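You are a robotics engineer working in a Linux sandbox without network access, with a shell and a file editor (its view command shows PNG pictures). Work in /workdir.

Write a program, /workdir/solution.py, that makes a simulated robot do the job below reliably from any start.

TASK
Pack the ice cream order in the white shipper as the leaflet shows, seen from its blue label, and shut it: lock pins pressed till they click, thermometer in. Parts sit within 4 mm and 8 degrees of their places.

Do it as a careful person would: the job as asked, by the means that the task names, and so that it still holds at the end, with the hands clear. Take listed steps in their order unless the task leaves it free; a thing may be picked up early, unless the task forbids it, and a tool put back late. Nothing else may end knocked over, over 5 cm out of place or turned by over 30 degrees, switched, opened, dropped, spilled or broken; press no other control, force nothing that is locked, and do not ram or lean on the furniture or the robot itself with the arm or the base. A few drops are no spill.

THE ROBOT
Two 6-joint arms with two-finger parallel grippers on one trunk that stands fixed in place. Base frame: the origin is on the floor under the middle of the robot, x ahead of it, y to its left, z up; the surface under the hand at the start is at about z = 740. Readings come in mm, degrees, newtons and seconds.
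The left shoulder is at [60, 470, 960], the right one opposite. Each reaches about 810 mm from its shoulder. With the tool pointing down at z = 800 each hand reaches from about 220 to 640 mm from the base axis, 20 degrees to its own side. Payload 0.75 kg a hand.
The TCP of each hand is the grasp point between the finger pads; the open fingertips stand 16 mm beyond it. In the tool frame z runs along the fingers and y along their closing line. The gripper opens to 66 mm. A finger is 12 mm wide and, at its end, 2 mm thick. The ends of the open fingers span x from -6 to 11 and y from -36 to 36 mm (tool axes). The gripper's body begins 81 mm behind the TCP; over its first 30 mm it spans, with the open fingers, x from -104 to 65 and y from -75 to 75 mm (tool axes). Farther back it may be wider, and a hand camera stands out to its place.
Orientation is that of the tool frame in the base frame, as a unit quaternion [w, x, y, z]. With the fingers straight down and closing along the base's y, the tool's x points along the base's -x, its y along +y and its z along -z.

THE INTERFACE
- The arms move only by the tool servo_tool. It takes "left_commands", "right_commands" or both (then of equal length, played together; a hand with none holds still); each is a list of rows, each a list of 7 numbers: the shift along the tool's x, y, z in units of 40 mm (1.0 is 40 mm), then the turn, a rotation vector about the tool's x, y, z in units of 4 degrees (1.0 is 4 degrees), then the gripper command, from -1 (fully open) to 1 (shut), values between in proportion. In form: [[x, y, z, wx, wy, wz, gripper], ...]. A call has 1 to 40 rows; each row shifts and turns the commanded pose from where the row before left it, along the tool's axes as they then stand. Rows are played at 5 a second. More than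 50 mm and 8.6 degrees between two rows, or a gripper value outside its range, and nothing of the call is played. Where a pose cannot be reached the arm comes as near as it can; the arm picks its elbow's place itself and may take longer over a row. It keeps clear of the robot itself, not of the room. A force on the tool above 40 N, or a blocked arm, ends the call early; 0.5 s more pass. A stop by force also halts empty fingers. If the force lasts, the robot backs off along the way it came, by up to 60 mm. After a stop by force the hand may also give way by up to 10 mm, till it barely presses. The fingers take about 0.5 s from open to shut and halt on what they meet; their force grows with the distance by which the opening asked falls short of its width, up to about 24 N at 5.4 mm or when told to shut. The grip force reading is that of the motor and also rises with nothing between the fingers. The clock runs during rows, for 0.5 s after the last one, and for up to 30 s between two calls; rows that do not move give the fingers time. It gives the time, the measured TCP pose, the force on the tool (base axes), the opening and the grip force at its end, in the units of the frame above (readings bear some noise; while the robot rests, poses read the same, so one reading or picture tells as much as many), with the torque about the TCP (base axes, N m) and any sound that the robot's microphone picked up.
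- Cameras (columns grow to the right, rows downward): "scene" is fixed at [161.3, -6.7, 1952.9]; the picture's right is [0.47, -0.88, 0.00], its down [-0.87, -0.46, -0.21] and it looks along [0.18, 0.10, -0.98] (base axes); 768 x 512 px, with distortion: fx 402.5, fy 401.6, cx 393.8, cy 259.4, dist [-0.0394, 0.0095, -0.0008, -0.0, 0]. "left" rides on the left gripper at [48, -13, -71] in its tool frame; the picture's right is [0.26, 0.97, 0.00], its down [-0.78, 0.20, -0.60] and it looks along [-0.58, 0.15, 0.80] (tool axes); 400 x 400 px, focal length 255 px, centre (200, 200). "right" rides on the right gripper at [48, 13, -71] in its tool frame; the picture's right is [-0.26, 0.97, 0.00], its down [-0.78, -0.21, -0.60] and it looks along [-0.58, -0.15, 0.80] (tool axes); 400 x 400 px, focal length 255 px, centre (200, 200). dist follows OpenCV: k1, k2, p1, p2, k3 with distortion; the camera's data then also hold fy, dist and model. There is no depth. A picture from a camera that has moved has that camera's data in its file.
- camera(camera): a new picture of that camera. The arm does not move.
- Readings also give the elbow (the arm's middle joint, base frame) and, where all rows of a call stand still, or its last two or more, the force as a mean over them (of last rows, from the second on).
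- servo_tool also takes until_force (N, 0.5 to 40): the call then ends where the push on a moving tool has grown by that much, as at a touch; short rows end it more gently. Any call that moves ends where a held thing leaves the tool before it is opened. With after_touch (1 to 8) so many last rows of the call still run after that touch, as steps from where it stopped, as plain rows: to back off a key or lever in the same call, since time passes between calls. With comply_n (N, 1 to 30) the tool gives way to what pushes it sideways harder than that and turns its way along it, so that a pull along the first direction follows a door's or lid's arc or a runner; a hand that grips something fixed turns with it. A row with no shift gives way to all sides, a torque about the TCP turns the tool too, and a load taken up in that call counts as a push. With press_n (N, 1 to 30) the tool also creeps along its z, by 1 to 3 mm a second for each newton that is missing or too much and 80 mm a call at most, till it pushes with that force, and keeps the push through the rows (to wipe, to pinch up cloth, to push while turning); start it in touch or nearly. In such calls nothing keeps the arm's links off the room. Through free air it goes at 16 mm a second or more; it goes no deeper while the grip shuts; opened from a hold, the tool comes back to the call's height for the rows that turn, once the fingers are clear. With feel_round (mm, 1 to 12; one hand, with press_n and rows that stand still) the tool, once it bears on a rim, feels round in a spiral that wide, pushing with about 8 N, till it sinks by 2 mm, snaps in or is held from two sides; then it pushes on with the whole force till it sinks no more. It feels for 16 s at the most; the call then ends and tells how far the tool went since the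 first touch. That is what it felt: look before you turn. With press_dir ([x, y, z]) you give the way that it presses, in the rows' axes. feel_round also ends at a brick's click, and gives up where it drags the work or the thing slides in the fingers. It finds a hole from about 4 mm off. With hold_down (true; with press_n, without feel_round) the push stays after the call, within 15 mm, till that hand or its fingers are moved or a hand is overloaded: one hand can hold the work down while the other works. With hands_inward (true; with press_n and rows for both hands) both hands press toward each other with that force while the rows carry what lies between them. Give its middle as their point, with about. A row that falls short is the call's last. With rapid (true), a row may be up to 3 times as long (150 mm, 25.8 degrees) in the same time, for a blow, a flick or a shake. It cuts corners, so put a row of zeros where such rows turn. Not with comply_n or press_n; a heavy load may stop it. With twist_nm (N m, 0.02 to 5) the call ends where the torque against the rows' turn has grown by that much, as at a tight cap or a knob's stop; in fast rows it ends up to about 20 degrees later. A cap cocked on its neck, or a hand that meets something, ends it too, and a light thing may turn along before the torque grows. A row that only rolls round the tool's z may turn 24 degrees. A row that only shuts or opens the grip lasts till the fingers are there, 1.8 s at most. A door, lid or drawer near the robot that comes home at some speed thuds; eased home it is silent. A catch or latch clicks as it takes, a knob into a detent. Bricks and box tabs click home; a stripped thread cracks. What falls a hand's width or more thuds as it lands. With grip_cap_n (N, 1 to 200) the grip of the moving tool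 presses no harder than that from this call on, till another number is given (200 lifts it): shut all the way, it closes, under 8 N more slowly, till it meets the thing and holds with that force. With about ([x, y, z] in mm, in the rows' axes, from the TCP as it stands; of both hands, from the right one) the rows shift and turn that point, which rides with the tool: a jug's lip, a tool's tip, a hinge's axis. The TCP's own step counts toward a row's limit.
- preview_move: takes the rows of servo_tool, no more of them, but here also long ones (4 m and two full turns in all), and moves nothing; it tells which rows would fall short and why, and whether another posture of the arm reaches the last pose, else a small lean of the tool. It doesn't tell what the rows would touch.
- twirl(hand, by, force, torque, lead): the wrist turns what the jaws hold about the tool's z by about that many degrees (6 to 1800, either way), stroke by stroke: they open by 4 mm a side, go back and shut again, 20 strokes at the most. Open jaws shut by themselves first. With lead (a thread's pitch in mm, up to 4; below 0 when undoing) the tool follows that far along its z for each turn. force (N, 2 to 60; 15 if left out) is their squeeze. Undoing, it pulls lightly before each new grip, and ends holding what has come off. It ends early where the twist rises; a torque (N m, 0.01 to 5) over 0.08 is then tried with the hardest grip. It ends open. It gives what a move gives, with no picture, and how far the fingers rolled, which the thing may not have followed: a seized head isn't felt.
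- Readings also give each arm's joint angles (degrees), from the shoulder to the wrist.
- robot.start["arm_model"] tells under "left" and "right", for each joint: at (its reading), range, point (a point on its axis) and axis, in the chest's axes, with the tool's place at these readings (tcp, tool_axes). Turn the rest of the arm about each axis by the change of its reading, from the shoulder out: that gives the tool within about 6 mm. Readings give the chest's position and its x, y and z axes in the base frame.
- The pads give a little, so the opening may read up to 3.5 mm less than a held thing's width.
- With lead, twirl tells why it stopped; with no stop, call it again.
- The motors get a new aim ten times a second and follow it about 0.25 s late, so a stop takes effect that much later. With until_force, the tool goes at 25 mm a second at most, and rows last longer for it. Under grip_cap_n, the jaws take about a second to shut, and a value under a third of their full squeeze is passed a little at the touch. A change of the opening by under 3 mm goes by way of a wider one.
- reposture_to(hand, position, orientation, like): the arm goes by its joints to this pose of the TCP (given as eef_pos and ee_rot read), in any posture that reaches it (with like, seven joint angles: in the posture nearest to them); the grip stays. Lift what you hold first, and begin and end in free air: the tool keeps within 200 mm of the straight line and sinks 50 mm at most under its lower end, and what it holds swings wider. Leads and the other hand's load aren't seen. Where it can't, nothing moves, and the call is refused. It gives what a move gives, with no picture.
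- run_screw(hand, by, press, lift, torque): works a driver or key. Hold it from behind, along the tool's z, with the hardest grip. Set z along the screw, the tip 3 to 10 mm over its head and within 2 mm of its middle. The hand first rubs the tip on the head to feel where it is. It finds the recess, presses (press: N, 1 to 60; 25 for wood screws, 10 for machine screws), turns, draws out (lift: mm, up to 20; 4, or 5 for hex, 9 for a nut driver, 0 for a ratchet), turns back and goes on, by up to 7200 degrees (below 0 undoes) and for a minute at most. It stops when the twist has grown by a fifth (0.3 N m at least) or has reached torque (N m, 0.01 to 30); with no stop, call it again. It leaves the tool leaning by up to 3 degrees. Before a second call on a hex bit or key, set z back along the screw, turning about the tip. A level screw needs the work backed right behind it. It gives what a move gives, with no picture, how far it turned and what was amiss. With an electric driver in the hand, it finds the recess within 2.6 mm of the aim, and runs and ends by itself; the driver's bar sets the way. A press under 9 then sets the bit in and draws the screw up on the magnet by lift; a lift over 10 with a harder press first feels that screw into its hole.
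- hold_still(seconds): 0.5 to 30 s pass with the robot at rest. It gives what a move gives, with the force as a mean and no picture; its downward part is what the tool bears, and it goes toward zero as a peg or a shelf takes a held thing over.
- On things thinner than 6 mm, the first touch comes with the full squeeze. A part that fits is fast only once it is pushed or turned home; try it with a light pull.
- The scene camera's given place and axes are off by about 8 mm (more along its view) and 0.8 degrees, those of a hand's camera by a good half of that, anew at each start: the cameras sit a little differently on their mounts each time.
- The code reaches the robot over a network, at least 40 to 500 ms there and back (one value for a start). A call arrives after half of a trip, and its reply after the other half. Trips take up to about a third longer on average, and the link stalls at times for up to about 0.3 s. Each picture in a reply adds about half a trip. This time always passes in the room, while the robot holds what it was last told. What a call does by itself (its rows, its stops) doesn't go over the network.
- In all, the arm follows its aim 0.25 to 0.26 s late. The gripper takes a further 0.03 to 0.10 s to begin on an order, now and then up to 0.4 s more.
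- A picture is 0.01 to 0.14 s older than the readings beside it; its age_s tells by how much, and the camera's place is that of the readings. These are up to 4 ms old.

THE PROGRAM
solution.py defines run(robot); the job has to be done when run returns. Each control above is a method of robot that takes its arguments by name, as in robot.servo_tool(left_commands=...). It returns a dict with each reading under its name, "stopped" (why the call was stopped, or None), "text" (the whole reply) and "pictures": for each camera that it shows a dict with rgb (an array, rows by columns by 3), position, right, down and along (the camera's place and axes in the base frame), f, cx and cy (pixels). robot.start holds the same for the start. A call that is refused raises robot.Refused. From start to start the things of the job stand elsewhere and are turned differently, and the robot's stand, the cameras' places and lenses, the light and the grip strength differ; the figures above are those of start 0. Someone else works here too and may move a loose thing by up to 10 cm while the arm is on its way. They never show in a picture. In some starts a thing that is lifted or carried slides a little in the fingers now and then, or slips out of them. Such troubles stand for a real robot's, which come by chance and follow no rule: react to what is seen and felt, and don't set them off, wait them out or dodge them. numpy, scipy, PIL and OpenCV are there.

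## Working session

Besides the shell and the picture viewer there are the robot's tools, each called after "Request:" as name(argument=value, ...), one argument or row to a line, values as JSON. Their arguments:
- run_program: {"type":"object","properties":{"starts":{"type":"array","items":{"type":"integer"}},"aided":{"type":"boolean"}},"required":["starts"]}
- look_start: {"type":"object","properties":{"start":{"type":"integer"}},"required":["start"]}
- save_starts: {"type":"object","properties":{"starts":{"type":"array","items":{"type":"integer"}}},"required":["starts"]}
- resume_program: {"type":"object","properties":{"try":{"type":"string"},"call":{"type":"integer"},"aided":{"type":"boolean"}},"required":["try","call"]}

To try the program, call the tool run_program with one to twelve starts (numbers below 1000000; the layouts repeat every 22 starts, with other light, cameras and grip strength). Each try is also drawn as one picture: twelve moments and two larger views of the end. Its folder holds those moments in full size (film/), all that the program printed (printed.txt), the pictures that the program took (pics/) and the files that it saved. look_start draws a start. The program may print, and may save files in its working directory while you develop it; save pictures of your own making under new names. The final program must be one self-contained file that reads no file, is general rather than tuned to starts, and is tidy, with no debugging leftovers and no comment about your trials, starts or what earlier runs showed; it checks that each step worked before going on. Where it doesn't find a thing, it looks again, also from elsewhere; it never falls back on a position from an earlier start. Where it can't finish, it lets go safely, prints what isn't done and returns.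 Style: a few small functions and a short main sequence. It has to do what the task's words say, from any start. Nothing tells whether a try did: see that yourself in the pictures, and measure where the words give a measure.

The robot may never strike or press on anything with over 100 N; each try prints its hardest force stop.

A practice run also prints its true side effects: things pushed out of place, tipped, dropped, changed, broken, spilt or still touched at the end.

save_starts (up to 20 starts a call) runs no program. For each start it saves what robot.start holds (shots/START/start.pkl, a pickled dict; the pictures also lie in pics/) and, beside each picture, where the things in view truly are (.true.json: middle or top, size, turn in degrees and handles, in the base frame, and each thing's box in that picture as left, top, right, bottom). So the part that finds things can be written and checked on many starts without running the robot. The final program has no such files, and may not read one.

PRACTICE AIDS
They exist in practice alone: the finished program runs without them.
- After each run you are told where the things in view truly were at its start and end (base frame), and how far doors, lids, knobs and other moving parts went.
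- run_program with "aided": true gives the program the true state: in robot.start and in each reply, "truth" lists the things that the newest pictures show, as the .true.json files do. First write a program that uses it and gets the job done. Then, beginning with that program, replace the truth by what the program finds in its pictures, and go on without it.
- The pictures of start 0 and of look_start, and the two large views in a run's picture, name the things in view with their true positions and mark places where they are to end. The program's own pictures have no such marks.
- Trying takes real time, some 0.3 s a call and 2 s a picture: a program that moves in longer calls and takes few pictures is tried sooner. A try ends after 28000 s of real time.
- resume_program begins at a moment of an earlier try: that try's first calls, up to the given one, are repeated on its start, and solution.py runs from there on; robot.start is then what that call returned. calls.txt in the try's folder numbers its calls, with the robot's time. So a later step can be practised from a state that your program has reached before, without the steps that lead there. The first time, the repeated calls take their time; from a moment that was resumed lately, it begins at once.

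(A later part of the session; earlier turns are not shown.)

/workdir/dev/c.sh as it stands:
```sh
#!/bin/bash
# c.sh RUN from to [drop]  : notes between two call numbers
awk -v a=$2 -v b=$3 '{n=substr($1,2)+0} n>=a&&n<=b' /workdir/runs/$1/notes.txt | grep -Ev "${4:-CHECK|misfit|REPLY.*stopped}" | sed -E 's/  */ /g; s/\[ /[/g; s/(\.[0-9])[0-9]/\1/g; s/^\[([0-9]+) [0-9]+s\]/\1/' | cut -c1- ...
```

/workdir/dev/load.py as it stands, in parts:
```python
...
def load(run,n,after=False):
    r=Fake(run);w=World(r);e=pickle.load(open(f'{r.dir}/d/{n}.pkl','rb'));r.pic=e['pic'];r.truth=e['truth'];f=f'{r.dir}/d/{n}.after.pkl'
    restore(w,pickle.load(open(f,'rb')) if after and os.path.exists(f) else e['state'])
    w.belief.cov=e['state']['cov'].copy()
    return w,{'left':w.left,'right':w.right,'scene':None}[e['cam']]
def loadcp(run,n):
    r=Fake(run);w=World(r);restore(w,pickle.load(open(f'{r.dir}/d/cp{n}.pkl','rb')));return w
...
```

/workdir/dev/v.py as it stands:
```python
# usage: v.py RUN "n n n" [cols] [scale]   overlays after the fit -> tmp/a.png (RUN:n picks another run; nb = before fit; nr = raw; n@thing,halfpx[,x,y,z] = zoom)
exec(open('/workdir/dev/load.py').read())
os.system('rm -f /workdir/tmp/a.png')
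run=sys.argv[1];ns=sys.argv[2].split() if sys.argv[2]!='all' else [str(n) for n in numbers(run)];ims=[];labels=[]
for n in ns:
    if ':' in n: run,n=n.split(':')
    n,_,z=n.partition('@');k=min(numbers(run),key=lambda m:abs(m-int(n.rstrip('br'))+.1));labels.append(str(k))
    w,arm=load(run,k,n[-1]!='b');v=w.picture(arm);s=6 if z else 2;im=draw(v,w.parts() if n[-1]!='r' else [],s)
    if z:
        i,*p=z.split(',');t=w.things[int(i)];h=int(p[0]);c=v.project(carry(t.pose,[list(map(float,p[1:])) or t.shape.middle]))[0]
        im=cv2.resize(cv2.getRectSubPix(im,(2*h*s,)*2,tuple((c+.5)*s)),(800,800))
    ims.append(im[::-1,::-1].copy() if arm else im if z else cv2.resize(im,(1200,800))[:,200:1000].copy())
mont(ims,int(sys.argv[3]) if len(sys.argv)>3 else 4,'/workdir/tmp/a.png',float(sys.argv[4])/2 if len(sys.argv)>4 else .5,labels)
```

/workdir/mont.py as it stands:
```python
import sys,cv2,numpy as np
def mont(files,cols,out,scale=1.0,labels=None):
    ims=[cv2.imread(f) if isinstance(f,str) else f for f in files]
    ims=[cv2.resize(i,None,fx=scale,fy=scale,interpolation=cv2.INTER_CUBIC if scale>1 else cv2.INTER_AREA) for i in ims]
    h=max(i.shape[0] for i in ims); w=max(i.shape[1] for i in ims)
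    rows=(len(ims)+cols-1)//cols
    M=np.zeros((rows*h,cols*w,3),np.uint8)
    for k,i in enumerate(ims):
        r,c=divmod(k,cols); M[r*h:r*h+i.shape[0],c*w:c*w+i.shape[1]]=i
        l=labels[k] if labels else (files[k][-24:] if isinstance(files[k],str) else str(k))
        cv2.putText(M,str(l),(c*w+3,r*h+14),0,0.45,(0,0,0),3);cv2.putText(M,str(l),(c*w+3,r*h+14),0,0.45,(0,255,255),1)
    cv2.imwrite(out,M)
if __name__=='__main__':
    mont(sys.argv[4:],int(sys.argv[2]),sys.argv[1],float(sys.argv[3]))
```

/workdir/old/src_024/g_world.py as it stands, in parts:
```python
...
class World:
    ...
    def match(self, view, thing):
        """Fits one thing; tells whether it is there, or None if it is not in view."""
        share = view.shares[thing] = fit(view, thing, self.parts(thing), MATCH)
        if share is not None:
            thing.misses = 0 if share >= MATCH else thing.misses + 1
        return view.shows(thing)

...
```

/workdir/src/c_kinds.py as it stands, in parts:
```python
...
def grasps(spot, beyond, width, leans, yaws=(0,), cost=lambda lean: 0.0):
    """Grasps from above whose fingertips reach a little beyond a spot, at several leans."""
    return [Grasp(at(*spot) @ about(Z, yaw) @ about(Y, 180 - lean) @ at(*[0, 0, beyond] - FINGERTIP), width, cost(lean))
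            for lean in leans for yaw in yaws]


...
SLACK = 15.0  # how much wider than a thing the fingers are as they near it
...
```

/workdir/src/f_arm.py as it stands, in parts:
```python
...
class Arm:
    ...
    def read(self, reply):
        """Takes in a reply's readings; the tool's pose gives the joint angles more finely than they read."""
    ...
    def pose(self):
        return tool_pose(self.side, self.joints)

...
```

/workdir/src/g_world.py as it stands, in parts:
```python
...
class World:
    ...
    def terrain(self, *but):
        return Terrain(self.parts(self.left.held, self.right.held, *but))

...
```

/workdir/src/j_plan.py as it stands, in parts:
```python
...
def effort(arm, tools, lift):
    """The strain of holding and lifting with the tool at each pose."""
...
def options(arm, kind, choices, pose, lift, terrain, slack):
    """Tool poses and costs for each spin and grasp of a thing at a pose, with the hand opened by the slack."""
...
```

View /workdir/tmp/a.png

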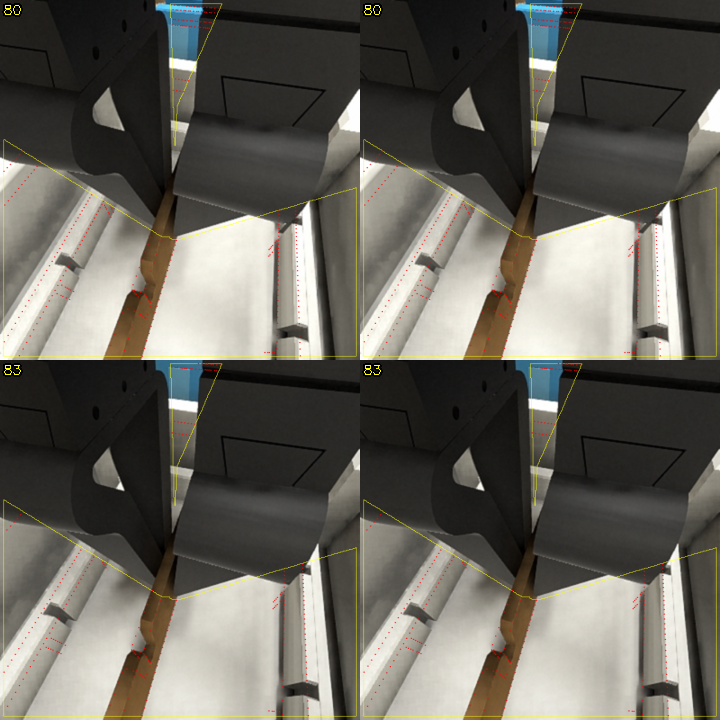

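```bash
cd /workdir && cat dev/replay.py | head -30; python dev/v.py 030_start95 "7r 8 11b 13" 2 0.9; for r in runs/0{25,27,29,30}_*; do echo $(basename $r) $(grep -a "fingers" $r/notes.txt | grep -av MISHAP | awk '{printf "%s ",substr($4,1,1)}') $(grep -a "offset" $r/notes.txt | sed -E 's/.*offset (\[[^]]*\]).*(\[[^]]*\])$/\1/; s/  */ /g; s/(\.[0-9])[0-9]/\1/g' | tr '\n' ' '); done | head -40
```

```text
# replays the survey's calibration from stored pictures
exec(open('/workdir/dev/load.py').read())
def note(*a): pass
def records(run):
    out=[];end=[int(l[1:].split()[0]) for l in open(f'/workdir/runs/{run}/notes.txt') if '] offset' in l][-1]
    for n in numbers(run):
        if n<=end: e=pickle.load(open(f'/workdir/runs/{run}/d/{n}.pkl','rb'));e['n']=n;e['fing']=not os.path.exists(f'/workdir/runs/{run}/d/{n}.after.pkl');out.append(e)
    return out
def setup(w,e):
    w.robot.pic=e['pic']
    for a,d in zip(w.arms,e['state']['arms']):
        t=abs(d['angles']-a.angles).max()
        if t>.06: w.belief.reset(a.play,PLAY);w.belief.widen(a.offset,np.full(6,.002*np.sqrt(t)))
        a.angles,a.width=d['angles'],d['width']
    return {'left':w.left,'right':w.right,'scene':None}[e['cam']]
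def state(w,a): m=w.belief.mean;return np.r_[m[a.offset],m[a.camera.slot]].round(1)
if __name__=='__main__':
  ims=[]
  for run in sys.argv[1:]:
    w=World(Fake(run));F={}
    for e in records(run):
        a=setup(w,e);seen=(lambda w,v:print(e['n']," ".join(f"{tag(w, t)}:{s * 100:.0f}" for t, s in v.shares.items() if s is not None))) if a is w.right else lambda w,v:0
        if not a: find_furniture(w,w.picture())
        elif e['fing']:
            if a not in F: F[a]=Thing(w.belief,'fingers',Kind(fingers_shape(a.width)));F[a].put(a.pose,a)
            v=w.picture(a,False);s=fit(v,F[a],[],MATCH)
            if a is w.right: print('fingers',round(s,2),state(w,a));ims.append(draw(v,[(F[a].shape,F[a].pose)])[::-1,::-1].copy())
        else:
            w.look(a)
            if a is w.right: print('    ',state(w,a),spot_of(w.tray.pose).round(1))
025_start0 T T [ 0.4 -0.1 0.1 -0.1 1.0 0.6] [-0.0 0.0 -0.2 -0.3 1.3 1.8]
025_start18 T T [-0.2 -0.1 0.1 -0.8 1.8 3.7 ] [-0.3 -0.1 0.0 1.3 1.2 0.8 ]
025_start23 T T [ 0.2 0.0 -0.1 0.5 -1.4 -2.0] [ 1.6 0.4 -0.7 -4.1 -1.7 4.0]
025_start3 T T [ 0.3 0.1 -0.1 -1.3 1.3 1.8] [-1.1 -0.3 0.2 3.0 0.7 -1.2]
025_start34 T T [ 1.2 0.1 -0.2 -3.2 2.8 -1.3] [ 0.7 -0.0 0.3 -0.9 0.5 -3.6]
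025_start37 T T [ 2.5 0.2 -0.3 -5.3 -0.1 -1.8] [-0.9 -0.2 0.0 2.0 1.1 -0.5]
025_start38 T T [-0.3 0.0 -0.2 2.5 1.4 0.6] [-1.9 -0.2 0.0 3.4 2.9 0.3]
025_start42 T T [-0.3 0.3 -0.6 0.6 -0.5 -2.0] [-1.1 -0.4 0.3 3.1 -1.4 -1.6]
025_start6 T T [-0.8 0.1 -0.3 1.8 1.9 0.7] [ 1.4 0.0 0.2 -3.4 -1.3 1.2 ]
027_start45 T T [-0.4 -0.1 0.3 0.5 -1.6 -1.9] [ 1.6 0.1 -0.6 -3.9 -1.7 4.3]
027_start46 T T [ 1.6 0.1 -0.2 -2.1 -1.3 -2.0] [ 0.3 -0.1 0.4 -1.6 -0.5 2.2]
027_start49 T T [-0.1 -0.0 0.1 0.8 0.5 -0.1] [ 0.2 0.3 -0.4 -2.0 3.5 -1.4]
027_start60 T T [-0.4 -0.2 0.1 2.6 1.3 0.5] [-1.6 -0.4 0.5 3.1 2.7 0.7]
029_start51 T T [ 1.1 0.3 -0.5 -3.5 -1.0 3.4] [-1.4 -0.5 0.5 2.7 0.6 -0.2]
029_start52 T T [-0.6 -0.1 0.0 2.1 -0.3 -3.5 ] [ 0.7 0.2 -0.1 -2.6 -0.2 0.7]
029_start53 T T [-0.0 -0.1 0.1 -1.7 -0.8 -1.0] [-0.6 0.0 0.0 0.6 1.5 -3.4]
029_start54 T T [-0.8 -0.2 0.1 2.4 -0.6 -1.0] [-3.1 -0.3 -0.0 6.5 1.3 -2.4]
029_start57 T T [ 0.6 0.1 -0.1 -1.0 -0.1 4.3] [-1.7 -0.3 0.0 3.0 3.8 -0.5]
029_start58 T T [-1.3 -0.0 -0.1 3.5 0.0 -0.8] [-1.4 -0.1 -0.0 2.7 0.6 -2.2]
029_start65 T T [ 0.2 0.0 -0.1 -0.9 0.6 -0.3 ] [ 0.9 0.1 -0.2 -1.1 -2.4 -1.4]
029_start67 T T [ 0.1 -0.1 0.1 0.5 -1.6 -2.0] [ 1.4 0.5 -0.9 -3.9 -1.8 3.7]
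029_start71 T T [-0.2 -0.1 0.1 0.8 0.4 -0.1] [ 0.2 0.2 -0.3 -2.1 3.3 -1.3]
030_start79 T T [ 0.9 -0.1 0.1 -1.0 -0.3 4.4] [-1.9 -0.2 -0.0 3.2 3.7 -0.7]
030_start82 T T [-0.7 0.0 -0.1 2.5 1.3 0.5] [-1.9 -0.2 0.4 3.4 2.8 0.6]
030_start85 T T [-0.2 0.3 -0.8 2.9 -1.5 0.1] [ 0.1 -0.2 0.3 -1.1 -3.4 1.9]
030_start88 T T [-0.3 -0.0 0.1 -0.0 1.1 0.9] [ 0.1 -0.1 0.0 -0.4 1.1 2.1]
030_start89 T T [ 0.7 -0.1 0.0 0.6 -1.6 -2.1] [ 1.4 0.2 -0.4 -4.0 -1.9 3.9]
030_start92 T T [-0.4 0.4 -0.7 1.6 0.9 -1.9] [ 0.2 -0.2 0.2 -0.9 -0.7 1.6]
030_start94 T T [-0.0 0.4 -0.7 1.8 2.3 0.8] [ 1.4 0.0 0.2 -3.4 -1.2 1.2]
030_start95 F T T [ 1.4 -1.6 -0.4 -4.1 0.0 5.2] [-1.1 -0.4 0.2 2.4 0.9 -0.2]
030_start99 T T [-0.8 0.1 -0.4 1.4 1.3 2.6] [ 0.2 -0.1 0.2 -0.5 -0.4 -2.3 ]
```

View /workdir/tmp/a.png

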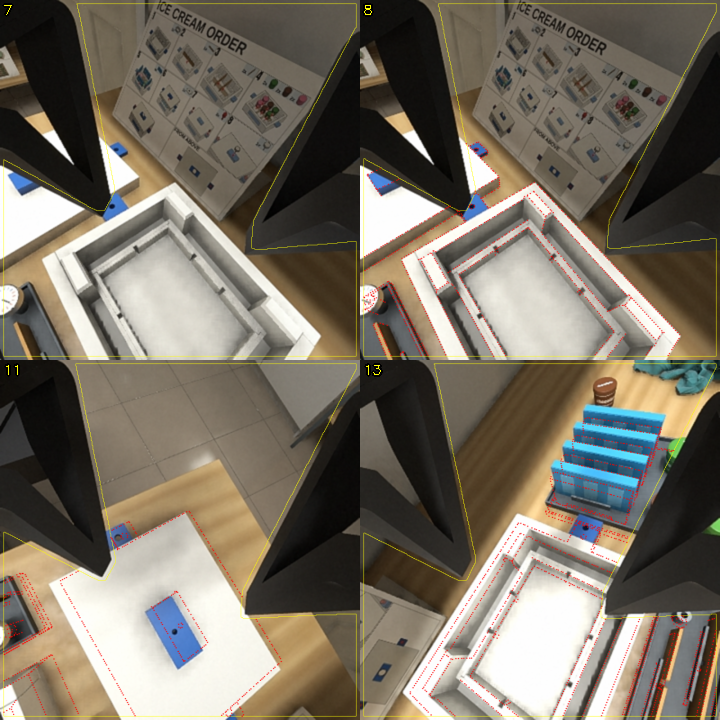

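```bash
cd /workdir && dev/c.sh 030_start82 130 300 "CHECK|misfit|lower|look|dragged|at grasp|plan|stop" 60 | cut -c1-150; for r in runs/0{25,27,29,30}_*; do echo $(basename $r) slips $(grep -ac "MISHAP.*left the tool" $r/notes.txt) $(grep -a " over " $r/notes.txt | sed -E 's/^\[([0-9]+).*in hand \[([^]]*)\].*/\1 \2/' | awk '{if ($2*$2+$4*$4>16 || $6*$6>25) printf "%s(%.0f,%.0f,%.0f) ",$1,$2,$4,$6}') | cut -c1-200; done
```

```text
136 entered [3.8 -0.1 19.6 0.2 -5.3 0.0]
144 over [0.2 -0.2 -0.1 0.1 -0.0 -0.2] in hand [1.1 -0.1 -0.0 -0.2 -6.0 -0.1] [39. 58. 37. 3. 82. -46.]
154 wiggled [-1.2 -1.8 -1.7 -0.5 0.5 -0.2]
158 entered [4.6 -0.5 14.7 -0.0 -6.5 -0.0]
161 MISHAP the long divider has swung in the fingers
175 over [-0.0 0.2 0.3 -0.0 0.0 -0.0] in hand [2.4 -0.0 0.1 -0.1 -13.7 -0.1] [39. 56. 42. 3. 79. 134.]
187 entered [-4.3 0.0 19.6 -0.0 5.1 0.0]
199 over [0.0 0.3 -0.5 0. -0.0 -0.0] in hand [1.1 -0.0 -0.0 -0.1 -8.3 -0.1] [40. 62. 29. -1. 90. 136.]
208 entered [-0.4 0.1 16.3 0.0 -0.0 0.1]
220 VERDICT long divider [0.9 -0.1 0. ] tilt 0
221 STOCK short divider True 2
225 REFOUND shdi6 [307. 12. 768.] 0 true ([313.0, 12.0, 768.0], 0, -90.0)
238 gripped 2.9
248 over [-0.8 -0.2 -0.6 -0.0 0.1 0.0] in hand [0.1 0.0 -0.9 0.0 0.1 -0.1] [39. 48. 57. -0. 75. 45.]
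256 entered [2.0 1.2 17.2 0.1 -0.0 -0.1]
267 VERDICT short divider [0.8 0.9 0. ] tilt 0
277 gripped 2.9
290 over [0.6 -0.7 -0.7 -0.1 -0.0 -0.1] in hand [-0.6 0.0 -2.4 -0.0 0.0 -0.0] [46. 56. 42. -8. 75. 54.]
300 entered [3.9 -0.7 21.3 -0.4 -3.9 -0.1 ]
025_start0 slips 1 627(-0,-4,-2) 794(-0,12,-0)
025_start18 slips 0 518(-6,-9,3) 550(6,-3,-4)
025_start23 slips 0 1325(-2,-2,6) 1349(-2,-2,6) 1373(-2,-2,6) 1397(-2,-1,7) 1421(-2,-1,7) 1445(-2,-1,8) 1483(-2,-1,8)
025_start3 slips 0
025_start34 slips 0 353(4,6,-1)
025_start37 slips 2 424(4,5,-7) 576(-2,3,-1) 604(-5,-6,-1) 805(-5,-3,1) 849(0,8,1) 1001(3,4,-0)
025_start38 slips 0 118(7,-1,-1) 1234(-2,-2,6) 1260(-2,-2,6) 1323(-2,-2,7)
025_start42 slips 0 593(0,4,-1) 685(-6,1,0) 805(-6,-2,2)
025_start6 slips 0 434(4,-2,-7)
027_start45 slips 0 202(1,-1,-6)
027_start46 slips 1 95(0,5,-0) 754(4,1,-2) 833(-0,4,0) 854(-3,10,5)
027_start49 slips 0 119(2,-2,-6) 558(-4,-4,-1) 655(-6,-3,1) 940(2,-1,-10)
027_start60 slips 0 513(5,4,-0) 661(-4,-3,0)
029_start51 slips 1
029_start52 slips 0 528(4,3,-2)
029_start53 slips 0
029_start54 slips 0 243(-2,0,9) 649(-1,-4,-1)
029_start57 slips 0 275(0,4,8) 347(-5,-2,2)
029_start58 slips 0 473(-2,-1,6)
029_start65 slips 2 737(-1,5,-1)
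029_start67 slips 1 407(-6,-2,-1) 430(-5,-4,1) 452(-8,-1,-3) 475(-6,-5,-9) 498(-1,-7,-17) 528(-1,-8,-22) 552(-1,-8,-21) 576(-2,-8,-20) 600(3,-5,-27) 624(5,-6,-34) 659(10,-4,-56) 803(-1,5,-1)
029_start71 slips 0 604(-3,-3,0)
030_start79 slips 0 521(-3,11,-0)
030_start82 slips 2 144(1,-0,-6) 175(2,0,-14) 199(1,-0,-8) 308(1,-3,-5) 333(3,-3,-12) 361(4,-2,-21) 414(-0,0,9) 823(2,5,-3) 950(-5,2,1)
030_start85 slips 0 302(2,5,-1)
030_start88 slips 0
030_start89 slips 0
030_start92 slips 0
030_start94 slips 0 609(-3,-4,-2) 641(-3,-6,-2) 673(-3,-6,-2) 710(-4,-5,-2) 797(-4,1,1) 824(-7,1,2) 870(-7,-2,5)
030_start95 slips 0 85(3,-3,-1) 114(1,-6,6) 171(-1,-7,16) 198(-15,-5,8) 230(-10,-8,1) 270(1,-11,-8) 300(3,-14,0) 337(-6,-13,11) 366(-4,-13,3) 404(1,-15,-7) 431(3,-20,1) 470(-7,-16,11) 498(-10,-16,3) 5
030_start99 slips 0 211(-2,3,8) 343(-2,4,-0) 588(1,5,0) 804(1,-4,3) 1024(-3,-1,6) 1047(-4,0,11) 1074(-6,3,15) 1096(-5,1,13) 1119(-5,-1,10) 1142(-4,-1,6) 1193(-3,-3,2) 1216(-4,-2,6) 1240(-5,0,10) 1266(
```

```bash
cd /workdir && dev/c.sh 030_start82 120 136 "CHECK|misfit" 30 | cut -c1-150; dev/c.sh 030_start82 170 208 "CHECK|misfit" 50 | cut -c1-120;  dev/c.sh 030_start82 284 380 "CHECK|misfit|lower|look" 50 | cut -c1-150; grep -ah entered runs/0{25,27,29,30}_*/notes.txt | sed -E 's/.*entered \[([^]]*)\].*/\1/' | awk '{n++; if ($5*$5>2.5) b++} END {print n,b}'; for r in runs/0{25,27,29,30}_*; do echo -n "$(basename $r):$(grep -ac entered $r/notes.txt) "; done
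```

```text
122 look R sh0:91 dira2:92 shdi5:95 lopi18:84 li1:87 lodi4:84
123 look L sh0:88 icbr8:77 icbr7:66 icbr9:88 icbr10:94 lodi4:92
125 look R sh0:89 dira2:91 shdi5:93 li1:77 lopi18:93 lodi4:89
126 look L sh0:75 icbr8:97 icbr7:100 icbr9:92 icbr10:97 lodi4:92
128 over [-0.4 -0.1 -1.7 -0.0 0.0 -0.0] in hand [-0.2 -0.1 0.1 -0.1 -0.3 -0.0] [37. 53. 48. 7. 73. -48.]
129 lower [-0.0 0.6 0.5 -0.1 -0.0 0.1] [0. 0. 0.]
130 lower [-0.4 1.6 0.9 0.1 -0.0 0.1] [0. 0. 0.]
131 lower [0.5 1.3 0.8 0.2 -0.0 -0.0] [0. 0. 0.]
132 lower [1.9 0.2 4.9 0.2 -0.0 -0.1] [0. 0. 0.]
133 lower [2.0 0.5 2.9 0.3 -0.5 -0.0] [-0.2 0.9 -0.0]
134 lower [-0.3 -0.3 0.4 0.1 -0.0 -0.0] [-0.6 1.5 -1.5]
135 look R sh0:87 dira2:90 shdi5:93 li1:74 lopi18:85 lodi4:93
136 look L sh0:74 icbr7:52! lodi4:89
136 entered [3.8 -0.1 19.6 0.2 -5.3 0.0]
170 look R sh0:89 li1:86 dira2:66 lopi18:88 lodi4:95
171 look L sh0:78 lodi4:95
175 over [-0.0 0.2 0.3 -0.0 0.0 -0.0] in hand [2.4 -0.0 0.1 -0.1 -13.7 -0.1] [39. 56. 42. 3. 79. 134.]
176 lower [-0.1 -1.7 4.2 0.1 0.2 0.0] [0. 0. 0.]
177 lower [-0.1 -1.1 1.0 -0.0 -0.0 0.0] [-0.8 0.0 -0.4]
178 lower [-0.2 -1. 4.3 -0.1 0.0 0.0] [0. 0. 0.]
179 lower [0.2 -0.6 0.7 -0.1 0.0 0.0] [-0.5 0.1 -1.1]
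180 lower [-0.7 -2.6 2.4 -0.1 0.0 0.2] [0. 0. 0.]
181 lower [0.9 -0.1 3.1 -0.0 -0. 0.2] [-1.3 0.2 -1.2]
182 lower [-0.0 0.3 0.4 0.0 0.1 0.1] [-1.3 -0.1 -2.8]
183 lower [0.1 0.0 2.5 0.0 -0.2 0.0] [0. 0. 0.]
184 lower [-0.3 -0.2 2.5 -0.0 -0.0 0.0] [0.0 -0.0 0.9]
185 lower [0.3 -0.0 1.0 -0.0 -0.1 0.0] [-0.1 0.0 -0.2]
186 look R sh0:89 li1:88 dira2:63 lopi18:75 lodi4:88
187 look L sh0:79 lodi4:90
187 entered [-4.3 0.0 19.6 -0.0 5.1 0.0]
189 look R sh0:90 li1:90 dira2:63 lopi18:62 lodi4:91
190 look L sh0:80 shdi5:60 lodi4:93
192 look R sh0:89 li1:82 dira2:62 lopi18:75 lodi4:94
193 look L sh0:82 shdi5:69 lodi4:90
199 over [0.0 0.3 -0.5 0. -0.0 -0.0] in hand [1.1 -0.0 -0.0 -0.1 -8.3 -0.1] [40. 62. 29. -1. 90. 136.]
200 lower [-1.0 0.8 3.8 -0.7 1.3 -0.2] [0. 0. 0.]
201 lower [-1.4 -1.8 9.1 -1.3 1.4 -0.1] [0.3 0.6 -0.6]
202 lower [0.8 0.4 1.1 -0.6 0.7 -0.2] [-0.7 1.5 -3. ]
203 lower [0.7 0.0 3.5 -0.6 0.8 -0.2 ] [0. 0. 0.]
204 lower [0.9 0.2 -0.5 -0.6 0.6 -0.1] [0.0 -0.2 -0.7]
205 lower [2.0 -0.9 -0.6 -1.2 1.1 -0.0] [0. 0. 0.]
206 lower [1.4 0.3 -1.2 0.0 -0.2 0.0] [0. 0. 0.]
207 look R sh0:89 li1:86 dira2:72 lopi18:88 lodi4:90
208 look L sh0:69 lodi4:88
208 entered [-0.4 0.1 16.3 0.0 -0.0 0.1]
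290 over [0.6 -0.7 -0.7 -0.1 -0.0 -0.1] in hand [-0.6 0.0 -2.4 -0.0 0.0 -0.0] [46. 56. 42. -8. 75. 54.]
300 entered [3.9 -0.7 21.3 -0.4 -3.9 -0.1 ]
308 over [-0.5 -0.5 0.2 -0.2 0.0 0.0] in hand [0.6 0.0 -2.7 -0.0 -5.3 -0.0] [45. 60. 33. -3. 83. 51.]
316 wiggled [-3.6 1.5 11.2 -1.1 -0.8 -0.2]
324 entered [3.2 -0.5 19.8 -0.1 -4.3 0.1]
333 over [0.4 -0.1 1.1 -1.8 -1.7 0.0] in hand [2.9 -0. -2.8 -0.1 -11.7 -0.1] [43. 64. 26. 1. 88. 49.]
342 found in hand 0 [5.6 0.0 -2.5 0. -20.8 -0.2]
343 entered [2.2 -1.4 19.4 -1.8 -9.7 -0.3]
347 MISHAP the short divider has swung in the fingers
348 stop [307.9 167.2 748. -0. -0. -90.3] 7.3 7.0
361 over [0.7 -0.2 0.8 0.0 0.0 -0.0] in hand [3.9 0.0 -2.3 0. -20.5 -0.1] [52. 26. 107. -8. 55. -33.]
372 plan short divider left 2.9 start 0.1 1
378 at grasp [-0.7 0.3 -0.1 -0.1 -0.0 0.0] [45. 21. 121. 13. 32. -56.]
380 gripped 2.9
109 19
025_start0:3 025_start18:4 025_start23:3 025_start3:3 025_start34:4 025_start37:3 025_start38:3 025_start42:4 025_start6:3 027_start45:4 027_start46:4 027_start49:5 027_start60:3 029_start51:3 029_start52:3 029_start53:3 029_start54:5 029_start57:4 029_start58:3 029_start65:3 029_start67:3 029_start71:3 030_start79:3 030_start82:10 030_start85:3 030_start88:3 030_start89:3 030_start92:3 030_start94:3 030_start95:1 030_start99:4 
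```

```bash
cd /workdir && cat > tmp/t2.py <<'E'
import glob,re,numpy as np
for f in sorted(glob.glob('runs/0[23][5790]_*/notes.txt')):
    if '020' in f or 'start95' in f: continue
    seq=[]
    for l in open(f):
        m=re.match(r'\[(\d+).*?\] (over|lower|entered|wiggled) \[([^]]*)\](.*)',l)
        if not m: continue
        v=np.array(m[3].split(),float)
        if m[2]=='over': seq=[];el=re.findall(r'\[([^]]*)\]',m[4])[-1].split()[2]
        if m[2]=='entered': print('BAD' if abs(v[4])>1.6 else 'ok ','%5.1f'%v[4],f[5:16],m[1],el,' '.join(seq[:8]))
        else: seq.append(('w' if m[2]=='wiggled' else '')+'%.1f/%.0f'%(v[1],v[2]))
E
python tmp/t2.py | sort | awk 'NR<=19 || NR%4==0' | head -45
```

```text
BAD   1.8 027_start46 179 70. -0.0/-2 0.1/1 -0.7/-0 -1.5/1 -2.0/10 -2.0/9 w0.8/5 0.2/-1
BAD   1.9 027_start49 214 51. -0.2/-3 -2.0/5 0.5/-1 -0.6/1 -1.0/-0 -2.2/9 -2.1/9 w-1.3/7
BAD   2.0 029_start54 212 73. -0.2/0 -1.9/2 -0.6/-1 -0.6/-0 -2.3/-0 -2.8/10 -2.8/8 -1.5/7
BAD   2.1 025_start18 199 65. 0.6/-0 0.1/3 -0.5/0 0.4/1 -1.1/0 -1.8/10 -2.0/8 w0.8/4
BAD   2.9 029_start54 229 79. 0.7/1 -1.5/2 -0.8/1 -0.5/-2 -1.4/-1 -2.0/9 -2.3/8 w1.3/1
BAD   3.4 030_start99 204 79. 0.3/-0 0.1/3 -0.1/-2 0.0/-0 -1.0/0 -0.8/4 -0.1/-2
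BAD   3.9 025_start42 141 61. -0.9/-0 -0.3/3 2.5/2 2.0/4 0.4/-0 1.0/-0 1.6/8 -0.7/-0
BAD   4.0 029_start57 110 83. -0.5/-0 1.4/3 2.2/1 1.2/2 1.4/-1 2.8/6 2.5/3 2.5/2
BAD   5.1 030_start82 187 42. 0.3/0 -1.7/4 -1.1/1 -1.0/4 -0.7/1 -2.6/2 -0.1/3 0.3/0
BAD   8.9 030_start82 406 41. -0.5/0 -1.7/6 0.9/-1 -2.1/5 0.2/-2 -2.1/-3 -1.7/8 -2.0/6
BAD  -4.0 030_start82 300 42. -0.8/-1 -1.9/7 2.0/-8 -1.9/0 -2.7/3 0.1/1 -0.8/3 -0.8/2
BAD  -4.3 030_start82 324 33. -0.6/0 -0.3/2 -0.2/4 0.0/3 -0.1/-0 0.3/-1 -5.1/13 -2.1/16
BAD  -4.5 027_start49 108 49. 0.7/-1 0.5/5 0.3/2 -0.5/3 0.9/5 -0.3/-0 0.1/5 -0.9/-1
BAD  -5.4 030_start82 136 48. -0.2/-2 0.7/1 1.6/1 1.3/1 0.3/5 0.5/3 -0.4/0
BAD  -6.5 027_start45 194 63. 0.1/0 -1.0/2 -1.4/5 -1.1/2 -0.7/-1 0.6/4 -0.4/2 -0.1/0
BAD  -6.6 025_start34 140 79. -0.1/1 -0.5/3 -1.2/0 0.1/1 1.0/1 1.0/5 -1.2/0
BAD  -6.6 030_start82 158 37. -0.2/-0 1.7/5 -0.3/-5 2.3/9 -0.5/1 1.0/2 2.6/10 0.3/4
BAD  -9.8 030_start82 343 26. -0.1/1 0.2/6 -1.0/6 0.8/-5 -0.6/0 0.2/1 -1.6/11 -1.3/7
ok    0.0 025_start18 214 69. -0.2/2 -0.7/3 0.4/1 0.2/-0 -0.7/-0 -0.8/2 -0.7/-0
ok    0.0 025_start23 189 62. 0.0/0 -0.9/4 0.3/1 0.6/0 -1.0/-0 -0.3/5 -0.7/1
ok    0.1 025_start18 149 77. -0.1/-2 -0.6/0 0.1/-1 0.9/-0 0.3/1
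ok    0.1 025_start42 158 63. 0.8/-1 0.4/2 -0.9/3 0.5/1 0.5/2 -0.2/6 1.6/-0
ok    0.1 029_start53 182 87. 0.3/2 -0.6/5 -0.3/1 -1.0/3 -0.1/-1 -0.4/1 -0.6/4 -0.7/0
ok    0.1 030_start88 133 65. 0.1/-1 -0.3/-1 -0.4/-3 0.6/1 0.1/3 -0.1/1
ok    0.2 025_start34 201 81. -0.5/2 -0.0/3 0.1/-0 0.5/0 0.4/-1 1.3/2 0.9/0
ok    0.2 029_start58 208 64. -0.0/0 0.3/4 0.2/-3 1.1/-3 -0.2/-1 0.0/0
ok    0.2 030_start99 166 61. 0.4/0 0.0/4 0.0/-3 0.2/-2 -0.2/-2 0.4/2
ok    0.3 029_start67 165 51. -0.6/0 -0.6/2 0.9/4 -0.7/0 -0.9/-1 0.2/-2 0.9/2 0.6/0
ok    0.4 027_start46 103 69. -0.4/-0 -0.5/3 0.1/-1 -1.0/-1 0.2/0 -0.0/3 -0.5/-2
ok    0.5 027_start60 105 46. 0.3/-1 0.2/-0 0.9/2 0.4/-0 0.7/3 1.0/1
ok    0.6 029_start54 168 58. -0.1/1 -0.9/4 1.1/0 0.2/0 0.2/2 0.5/6 1.5/4 1.1/-1
ok    0.9 029_start65 142 76. -0.5/0 0.5/2 -0.5/2 0.8/-1 0.8/2 0.9/0
ok   -0.0 029_start52 177 61. 0.3/0 -0.3/4 0.1/-0 1.0/-0 -0.3/-1 0.3/4 -0.3/-1
ok   -0.1 025_start38 228 43. 0.4/-2 -0.2/-4 -0.3/0 -0.4/1 -0.1/3 0.1/1
ok   -0.1 027_start60 142 57. -0.3/1 -0.7/4 0.9/-1 0.1/-1 -1.1/-1 -0.7/3 -1.2/1
ok   -0.1 029_start71 112 50. 0.4/1 0.3/5 -1.0/-3 0.8/1 1.5/2 -0.6/-3 -0.0/-3
ok   -0.2 025_start3/ 258 76. 0.4/-1 0.5/-0 0.2/1 0.6/0 -0.8/4 -1.4/2
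ok   -0.2 029_start65 220 77. 0.3/-1 -1.3/2 0.9/-0 0.0/-1 -0.2/-1 -0.4/3 -0.0/-1
ok   -0.2 030_start89 205 60. 0.8/-1 -0.6/-0 -0.5/-1 0.3/-1 -0.3/2
ok   -0.4 027_start46 140 83. 0.6/-0 -0.9/3 -0.6/-0 -0.3/1 0.7/-0 0.5/4 0.7/1
ok   -0.6 030_start94 243 74. -0.3/-1 -1.0/2 0.3/-1 -0.0/1 -0.4/0 -1.0/4 -0.6/1
ok   -1.5 030_start79 108 84. -0.9/0 -1.3/2 1.8/-1 1.9/1 0.6/-1 1.4/3 0.4/-2
```

```bash
cd /workdir && dev/c.sh 030_start92 373 410 "CHECK|misfit" 40 | sed -E 's/look ([LRS]).*(picu15:[0-9]*!?).*/look \1 \2/' | cut -c1-170 | grep -E "picu15|cand"; dev/c.sh 030_start94 463 500 "CHECK|misfit" 40 | sed -E 's/look ([LRS]).*(stcu11:[0-9]*!?).*/look \1 \2/' | cut -c1-170| grep -E "stcu11|cand"; python dev/v.py 030_start92 "383r 389r 030_start94:473r 477r 030_start88:294 030_start79:897" 3 0.9
```

```text
373 FORCED picu15 row 19 tcp [593.7, 293.7, 923.6]
381 look L picu15:0!
385 candidates pistachio cup (0.5, array([556., 202., 771.]), 11) (0.5, array([558., 202., 783.]), 83) (0.4, array([558., 213., 784.]), 0) [381, 383, 385]
387 look L picu15:61
387 candidates pistachio cup (0.3, array([571., 232., 765.]), 48) (0.3, array([556., 221., 783.]), 83) (0.3, array([554., 220., 788.]), 112) [387]
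389 look L picu15:38!
391 look L picu15:67
393 look L picu15:48!
393 candidates pistachio cup (0.4, array([551., 200., 785.]), 27) (0.4, array([562., 214., 783.]), 83) (0.3, array([556., 219., 784.]), 0) [391, 393]
395 look L picu15:46!
397 look L picu15:53!
397 candidates pistachio cup (0.4, array([555., 205., 784.]), 48) (0.4, array([554., 208., 783.]), 83) (0.3, array([560., 208., 784.]), 0) [397]
399 look L picu15:74
401 look L picu15:37!
463 FORCED stcu11 row 16 tcp [540.4, 325.9, 923.2]
471 look L stcu11:0!
475 candidates strawberry cup (0.3, array([620., 265., 796.]), 42) (0.3, array([590., 259., 811.]), 83) (0.2, array([633., 264., 783.]), 83) [471, 473, 475]
477 look L stcu11:0!
477 candidates strawberry cup (0.2, array([602., 482., 783.]), 83) (0.2, array([597., 522., 772.]), 90) (0.1, array([605., 264., 812.]), 0) [477]
479 look L stcu11:19!
479 candidates strawberry cup (0.2, array([600., 476., 783.]), 83) (0.2, array([606., 516., 749.]), 41) (0.0, array([587., 228., 851.]), 0) [479]
481 look L stcu11:14!
481 candidates strawberry cup (0.1, array([607., 270., 794.]), 110) (0.1, array([606., 258., 811.]), 83) (0.1, array([637., 305., 783.]), 83) [481]
```

View /workdir/tmp/a.png

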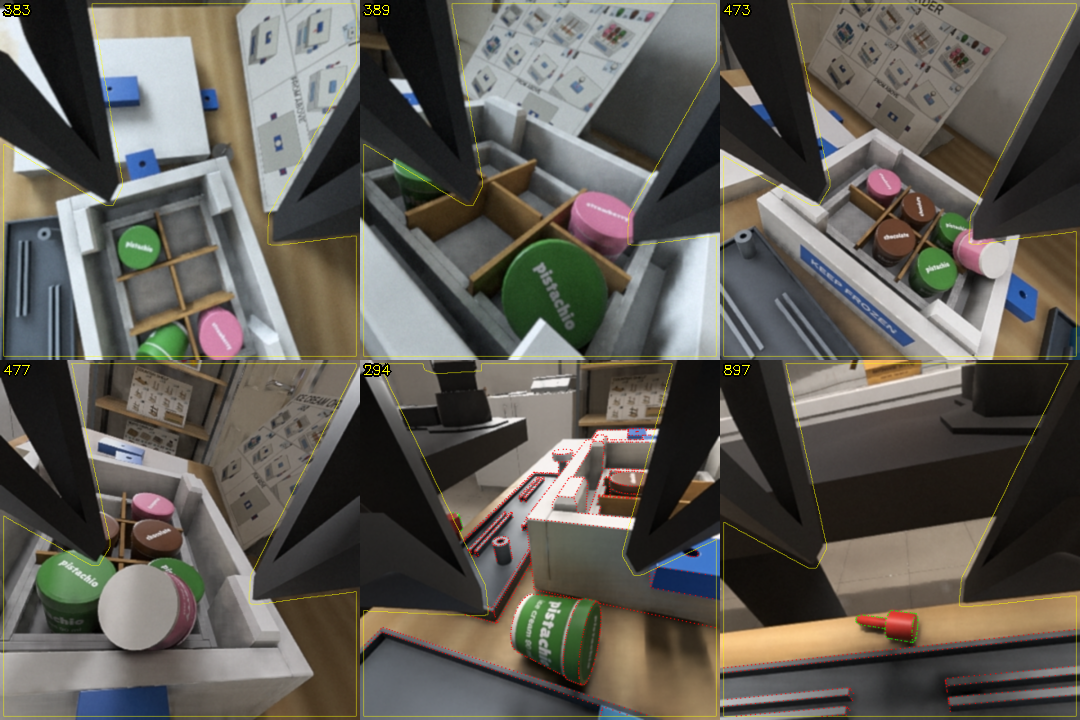

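```bash
cd /workdir && dev/c.sh 030_start79 897 942 "CHECK|misfit|look|lower" 20 | cut -c1-150; dev/c.sh 030_start88 294 300 "CHECK|misfit|look|lower" 20 | cut -c1-150; dev/c.sh 030_start92 519 607 "CHECK|misfit|look|lower" 30 | cut -c1-150;  dev/c.sh 030_start94 1200 1465 "CHECK|misfit|look|lower|at grasp" 70 | cut -c1-130
```

```text
897 REFOUND lopi17 [261. 280. 750.] 92 true ([265.0, 281.0, 750.0], 91, 137.0)
897 plan lock pin left inf start inf 2
897 plan lock pin left 2.1 start 0.7 2
902 at grasp [-0.1 -0.0 0.8 -0.2 0.0 0.1] [68. 35. 93. -10. 44. 48.]
904 gripped 18.4
905 stop seat 0.8 0
913 over [-0.0 -0.6 -1.4 -0.1 0.2 -0.1] in hand [-0.5 0.0 -2.1 -0.3 0.3 0.0] [-7. 23. 92. 11. 66. -96.]
933 REPLY servo_tool {'heard': 'snap'}
933 pressed 4 [-1.2 -0.1 0.8]
934 pressed 7 [-0.9 0.2 0.4]
935 pressed 10 [-0.7 0.4 0.2]
941 VERDICT lock pin [-0.0 -1.3 -0.5 ] tilt 0
942 plan lock pin left inf start inf 1
942 GIVEUP lopi17
942 MISHAP the lock pin cannot be grasped as it lies
294 REFOUND picu16 [436. -18. 765.] 83 true ([440.0, -18.0, 765.0], 83, -91.0)
294 plan pistachio cup left inf start inf 2
294 plan strawberry cup right 6.9 start 0.3 42
519 REFOUND chcu14 [429. -28. 773.] 1 true ([428.0, -28.0, 774.0], 0, -13.0)
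519 STOCK pistachio cup True 3
519 plan chocolate cup left 3.7 start 0.7 2
524 at grasp [-0.8 -0.3 -1.4 0.0 -0.0 -0.1 ] [56. 52. 58. -10. 51. 28.]
526 gripped 52.9
527 stop seat 2.9 0
535 over [-0.7 -0.2 -0.0 0.0 0.0 0.1] in hand [0.7 0.2 1.3 0.2 0.6 0.0] [15. 44. 63. 20. 81. -115.]
549 VERDICT chocolate cup [-0. 1.0 -0.0] tilt 0
550 plan strawberry cup right 6.7 start 0.0 36
556 at grasp [0.5 0.0 0.3 0.1 -0.1 -0.0] [16. 52. 59. -1. 58. 2.]
558 gripped 52.9
559 stop [396.4 -49.7 748. 0. 0. 0. ] 6.6 6.5
562 over [-0.3 -1.5 -0.7 -0.2 -0.0 0.1] in hand [-1.3 -0.1 -1.6 -1.1 -0.2 0.0] [52. 41. 78. -3. 52. 9.]
570 plan strawberry cup left 2.6 start 0.3 1
576 at grasp [1.0 0.3 1.1 0.1 0.3 0.0] [57. 61. 39. 1. 70. -3.]
578 gripped 52.9
579 stop seat 1.7 0
588 MISHAP something is in the left hand's way
589 STOCK pistachio cup True 2
589 stop seat 1.8 0
593 MISHAP the strawberry cup has swung in the fingers
594 stop seat 5.5 0
599 found in hand 20 [-10.5 0.0 3.3 0.1 53.7 0.2]
600 MISHAP the strawberry cup has swung in the fingers
601 STOCK pistachio cup True 2
601 MISHAP the strawberry cup cannot be set down as it is held
602 MISHAP the strawberry cup cannot be set down as it is held
603 STOCK pistachio cup True 2
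603 MISHAP the strawberry cup cannot be set down as it is held
604 MISHAP the strawberry cup cannot be set down as it is held
1202 wiggled [0.9 1.0 12.4 0.2 -0.1 -0.1]
1205 wiggled [1.8 0.7 11.1 0.1 -0.2 -0.2]
1208 wiggled [1.6 0.6 10.6 0.1 -0.2 -0.2]
1219 over [-0.3 -0.9 0.5 -0.1 0.1 -0.2] in hand [0.3 -0. -0.9 -0.1 -2.3 -0.0] [14. 36. 66. -2. 78. -69.]
1224 wiggled [0.2 -0.2 11.2 -0.1 0.0 -0. ]
1227 wiggled [0.5 -0.1 10.8 -0.1 0.0 -0.0]
1230 wiggled [0.4 0.2 10.7 -0.1 0.0 -0.0]
1233 wiggled [0.2 0.6 10.2 -0.0 0.0 -0.0]
1243 over [-0.3 -0.0 -1.4 -0.0 0.1 -0.0] in hand [1.2 0.0 -1.4 -0.1 -4.5 -0.0] [14. 37. 65. -4. 79. -67.]
1248 wiggled [0.2 -0.1 11.0 -0.0 0.0 0.1]
1251 wiggled [0.2 -0.2 10.4 -0.1 0.0 0.0]
1254 wiggled [0.3 0.4 9.6 0.1 0.0 0.0]
1257 wiggled [-0.1 0.5 7.9 0.1 0.0 -0.1]
1265 VERDICT lid [-354.5 -113.7 -85. ] tilt 0
1266 plan lock pin left 1.8 start 0.4 2
1274 gripped 18.5
1275 stop seat 0.7 0
1284 over [0.0 -0.7 0.5 0.0 -0.1 -0.2] in hand [0.1 0.0 0.9 -0.3 1.5 0.0] [-11. 30. 79. 12. 72. -98.]
1305 REPLY servo_tool {'heard': 'snap'}
1305 pressed 4 [-0.0 0.0 2.1]
1306 pressed 7 [-0.1 0.0 1.6]
1307 pressed 10 [-0.4 0.1 1.4]
1313 VERDICT lock pin [289.9 -264.0 -62.5 ] tilt 0
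1314 plan lock pin left 18.5 start 1.4 120
1324 gripped 18.3
1325 stop seat 17.0 0
1326 REPLY servo_tool {'heard': 'thud'}
1326 FORCED lopi18 row 9 tcp [358.8, -161.3, 938.1]
1327 MISHAP the left arm did not get there (forced drop)
1332 STOCK lock pin False 0
1336 REFOUND lopi18 [348. -172. 762.] 1 true ([347.0, 207.0, 771.0], 0, 18.0)
1336 plan lock pin left 19.1 start 2.0 120
1343 gripped 18.0
1344 stop seat 17.1 0
1355 over [-0.6 -0.1 -0.2 -0.0 0.1 -0.0] in hand [1.6 -0.1 0.4 0.2 0.3 -0.0] [41. 59. 35. -40. 89. 95.]
1377 pressed 4 [1.3 -1.4 7.7]
1378 pressed 7 [1.5 -1.1 7.3]
1379 pressed 10 [0.8 -0.6 7.3]
1380 pressed 13 [0.8 -0.5 7.1 ]
1381 pressed 16 [0.9 -0.5 6.9]
1382 pressed 19 [0.9 -0.4 6.6 ]
1383 pressed 22 [0.9 -0.4 6.4 ]
1399 pressed 4 [2.0 -1.1 7.6]
1400 pressed 7 [1.6 -1.0 7.7]
1401 pressed 10 [1.6 -0.9 7.4]
1402 pressed 13 [1.6 -0.7 7.1 ]
1403 pressed 16 [1.8 -0.7 6.9]
1404 pressed 19 [1.4 -0.5 6.7]
1405 pressed 22 [1.9 -1.1 5.9]
1419 pressed 4 [1.3 -0.7 6.4]
1420 pressed 7 [1.1 -0.6 6.4 ]
1421 pressed 10 [1.7 -0.9 6. ]
1422 pressed 13 [1.3 -0.6 5.8]
1423 pressed 16 [1.4 -0.7 5.6]
1424 pressed 19 [1.7 -0.8 5.3]
1425 pressed 22 [1.4 -0.6 5.3 ]
1431 plan lock pin left 10.3 start 9.3 103
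1438 gripped 18.5
1439 stop [401.3 215.7 749. 0. -0. -89.5] 0.4 0
1450 over [0.5 -0.1 0.6 0.0 -0.1 -0.1] in hand [1.1 -0.0 -1.0 -0.6 2.1 0.0] [38. 21. 110. -7. 38. 28.]
1454 wiggled [0.1 -0.5 26.7 0.2 -0.0 0.1]
1465 MISHAP the lock pin does not click
1465 END real 4500 cpu 476
```

```bash
cd /workdir && cat > tmp/t3.py <<'E'
exec(open('/workdir/dev/load.py').read())
def note(*a): pass
for run,n,i,G in (('030_start88',294,16,lambda L:grasps((0,0,46),7,54,L)),('030_start88',294,16,lambda L:grasps((0,0,24),3,48.5,L)),('030_start79',897,17,lambda L:grasps((0,0,37),5,19.8,L))):
    w=loadcp(run,n);t=w.things[i];print(t.pose[:3,2],t.middle);L=list(range(-170,181,10));g=G(L)
    for arm in w.arms:
        tools,c=options(arm,t.kind,g,t.pose,30,w.terrain(t),SLACK);e=effort(arm,tools,30)
        print(arm.name,' '.join('%d:%.0f/%.0f'%(l,a,b) for l,a,b in zip(L,e.min(0),c.min(0)) if a<np.inf))
    _,c=options(None,t.kind,g,t.pose,30,w.terrain(t),SLACK);print('free',' '.join('%d:%.0f'%(l,a) for l,a in zip(L,c.min(0)) if a<np.inf))
E
python tmp/t3.py | head -30
```

```text
[ 0.98 -0.12  0.13] [435.78 -18.19 765.3 ]
left -130:3/inf -120:2/inf -110:1/inf -100:1/inf -90:1/inf -80:2/inf 80:1/inf 90:1/inf 100:0/inf 110:1/inf 120:2/inf 130:3/inf
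right -130:3/inf -120:2/inf -110:1/inf -100:1/inf -90:1/9 -80:1/8 -70:2/inf -60:3/inf 60:2/inf 70:1/inf 80:0/inf 90:0/9 100:0/inf 110:1/inf 120:2/inf 130:3/inf
free -90:8 -80:2 90:8
[ 0.98 -0.12  0.13] [435.78 -18.19 765.3 ]
left -130:3/inf -120:2/inf -110:1/inf -100:1/inf -90:1/inf -80:2/inf -70:3/inf 70:2/inf 80:1/inf 90:0/inf 100:0/inf 110:1/inf 120:2/inf 130:3/inf
right -130:3/inf -120:2/inf -110:1/inf -100:1/inf -90:1/inf -80:1/inf -70:1/inf -60:3/inf 60:1/inf 70:0/inf 80:0/3 90:0/inf 100:0/inf 110:1/inf 120:2/inf 130:3/inf
free -70:9 80:2
[ 0.28  0.96 -0.03] [261.32 280.2  750.21]
left -140:7/inf -130:2/inf -120:2/inf -110:1/inf -100:1/inf -90:1/inf -80:1/inf -70:1/inf -60:2/inf -50:3/inf -40:4/inf 40:3/inf 50:2/inf 60:1/inf 70:1/inf 80:1/inf 90:1/inf 100:1/inf 110:1/inf 120:2/inf 130:2/inf 140:4/inf
right 
free 
```

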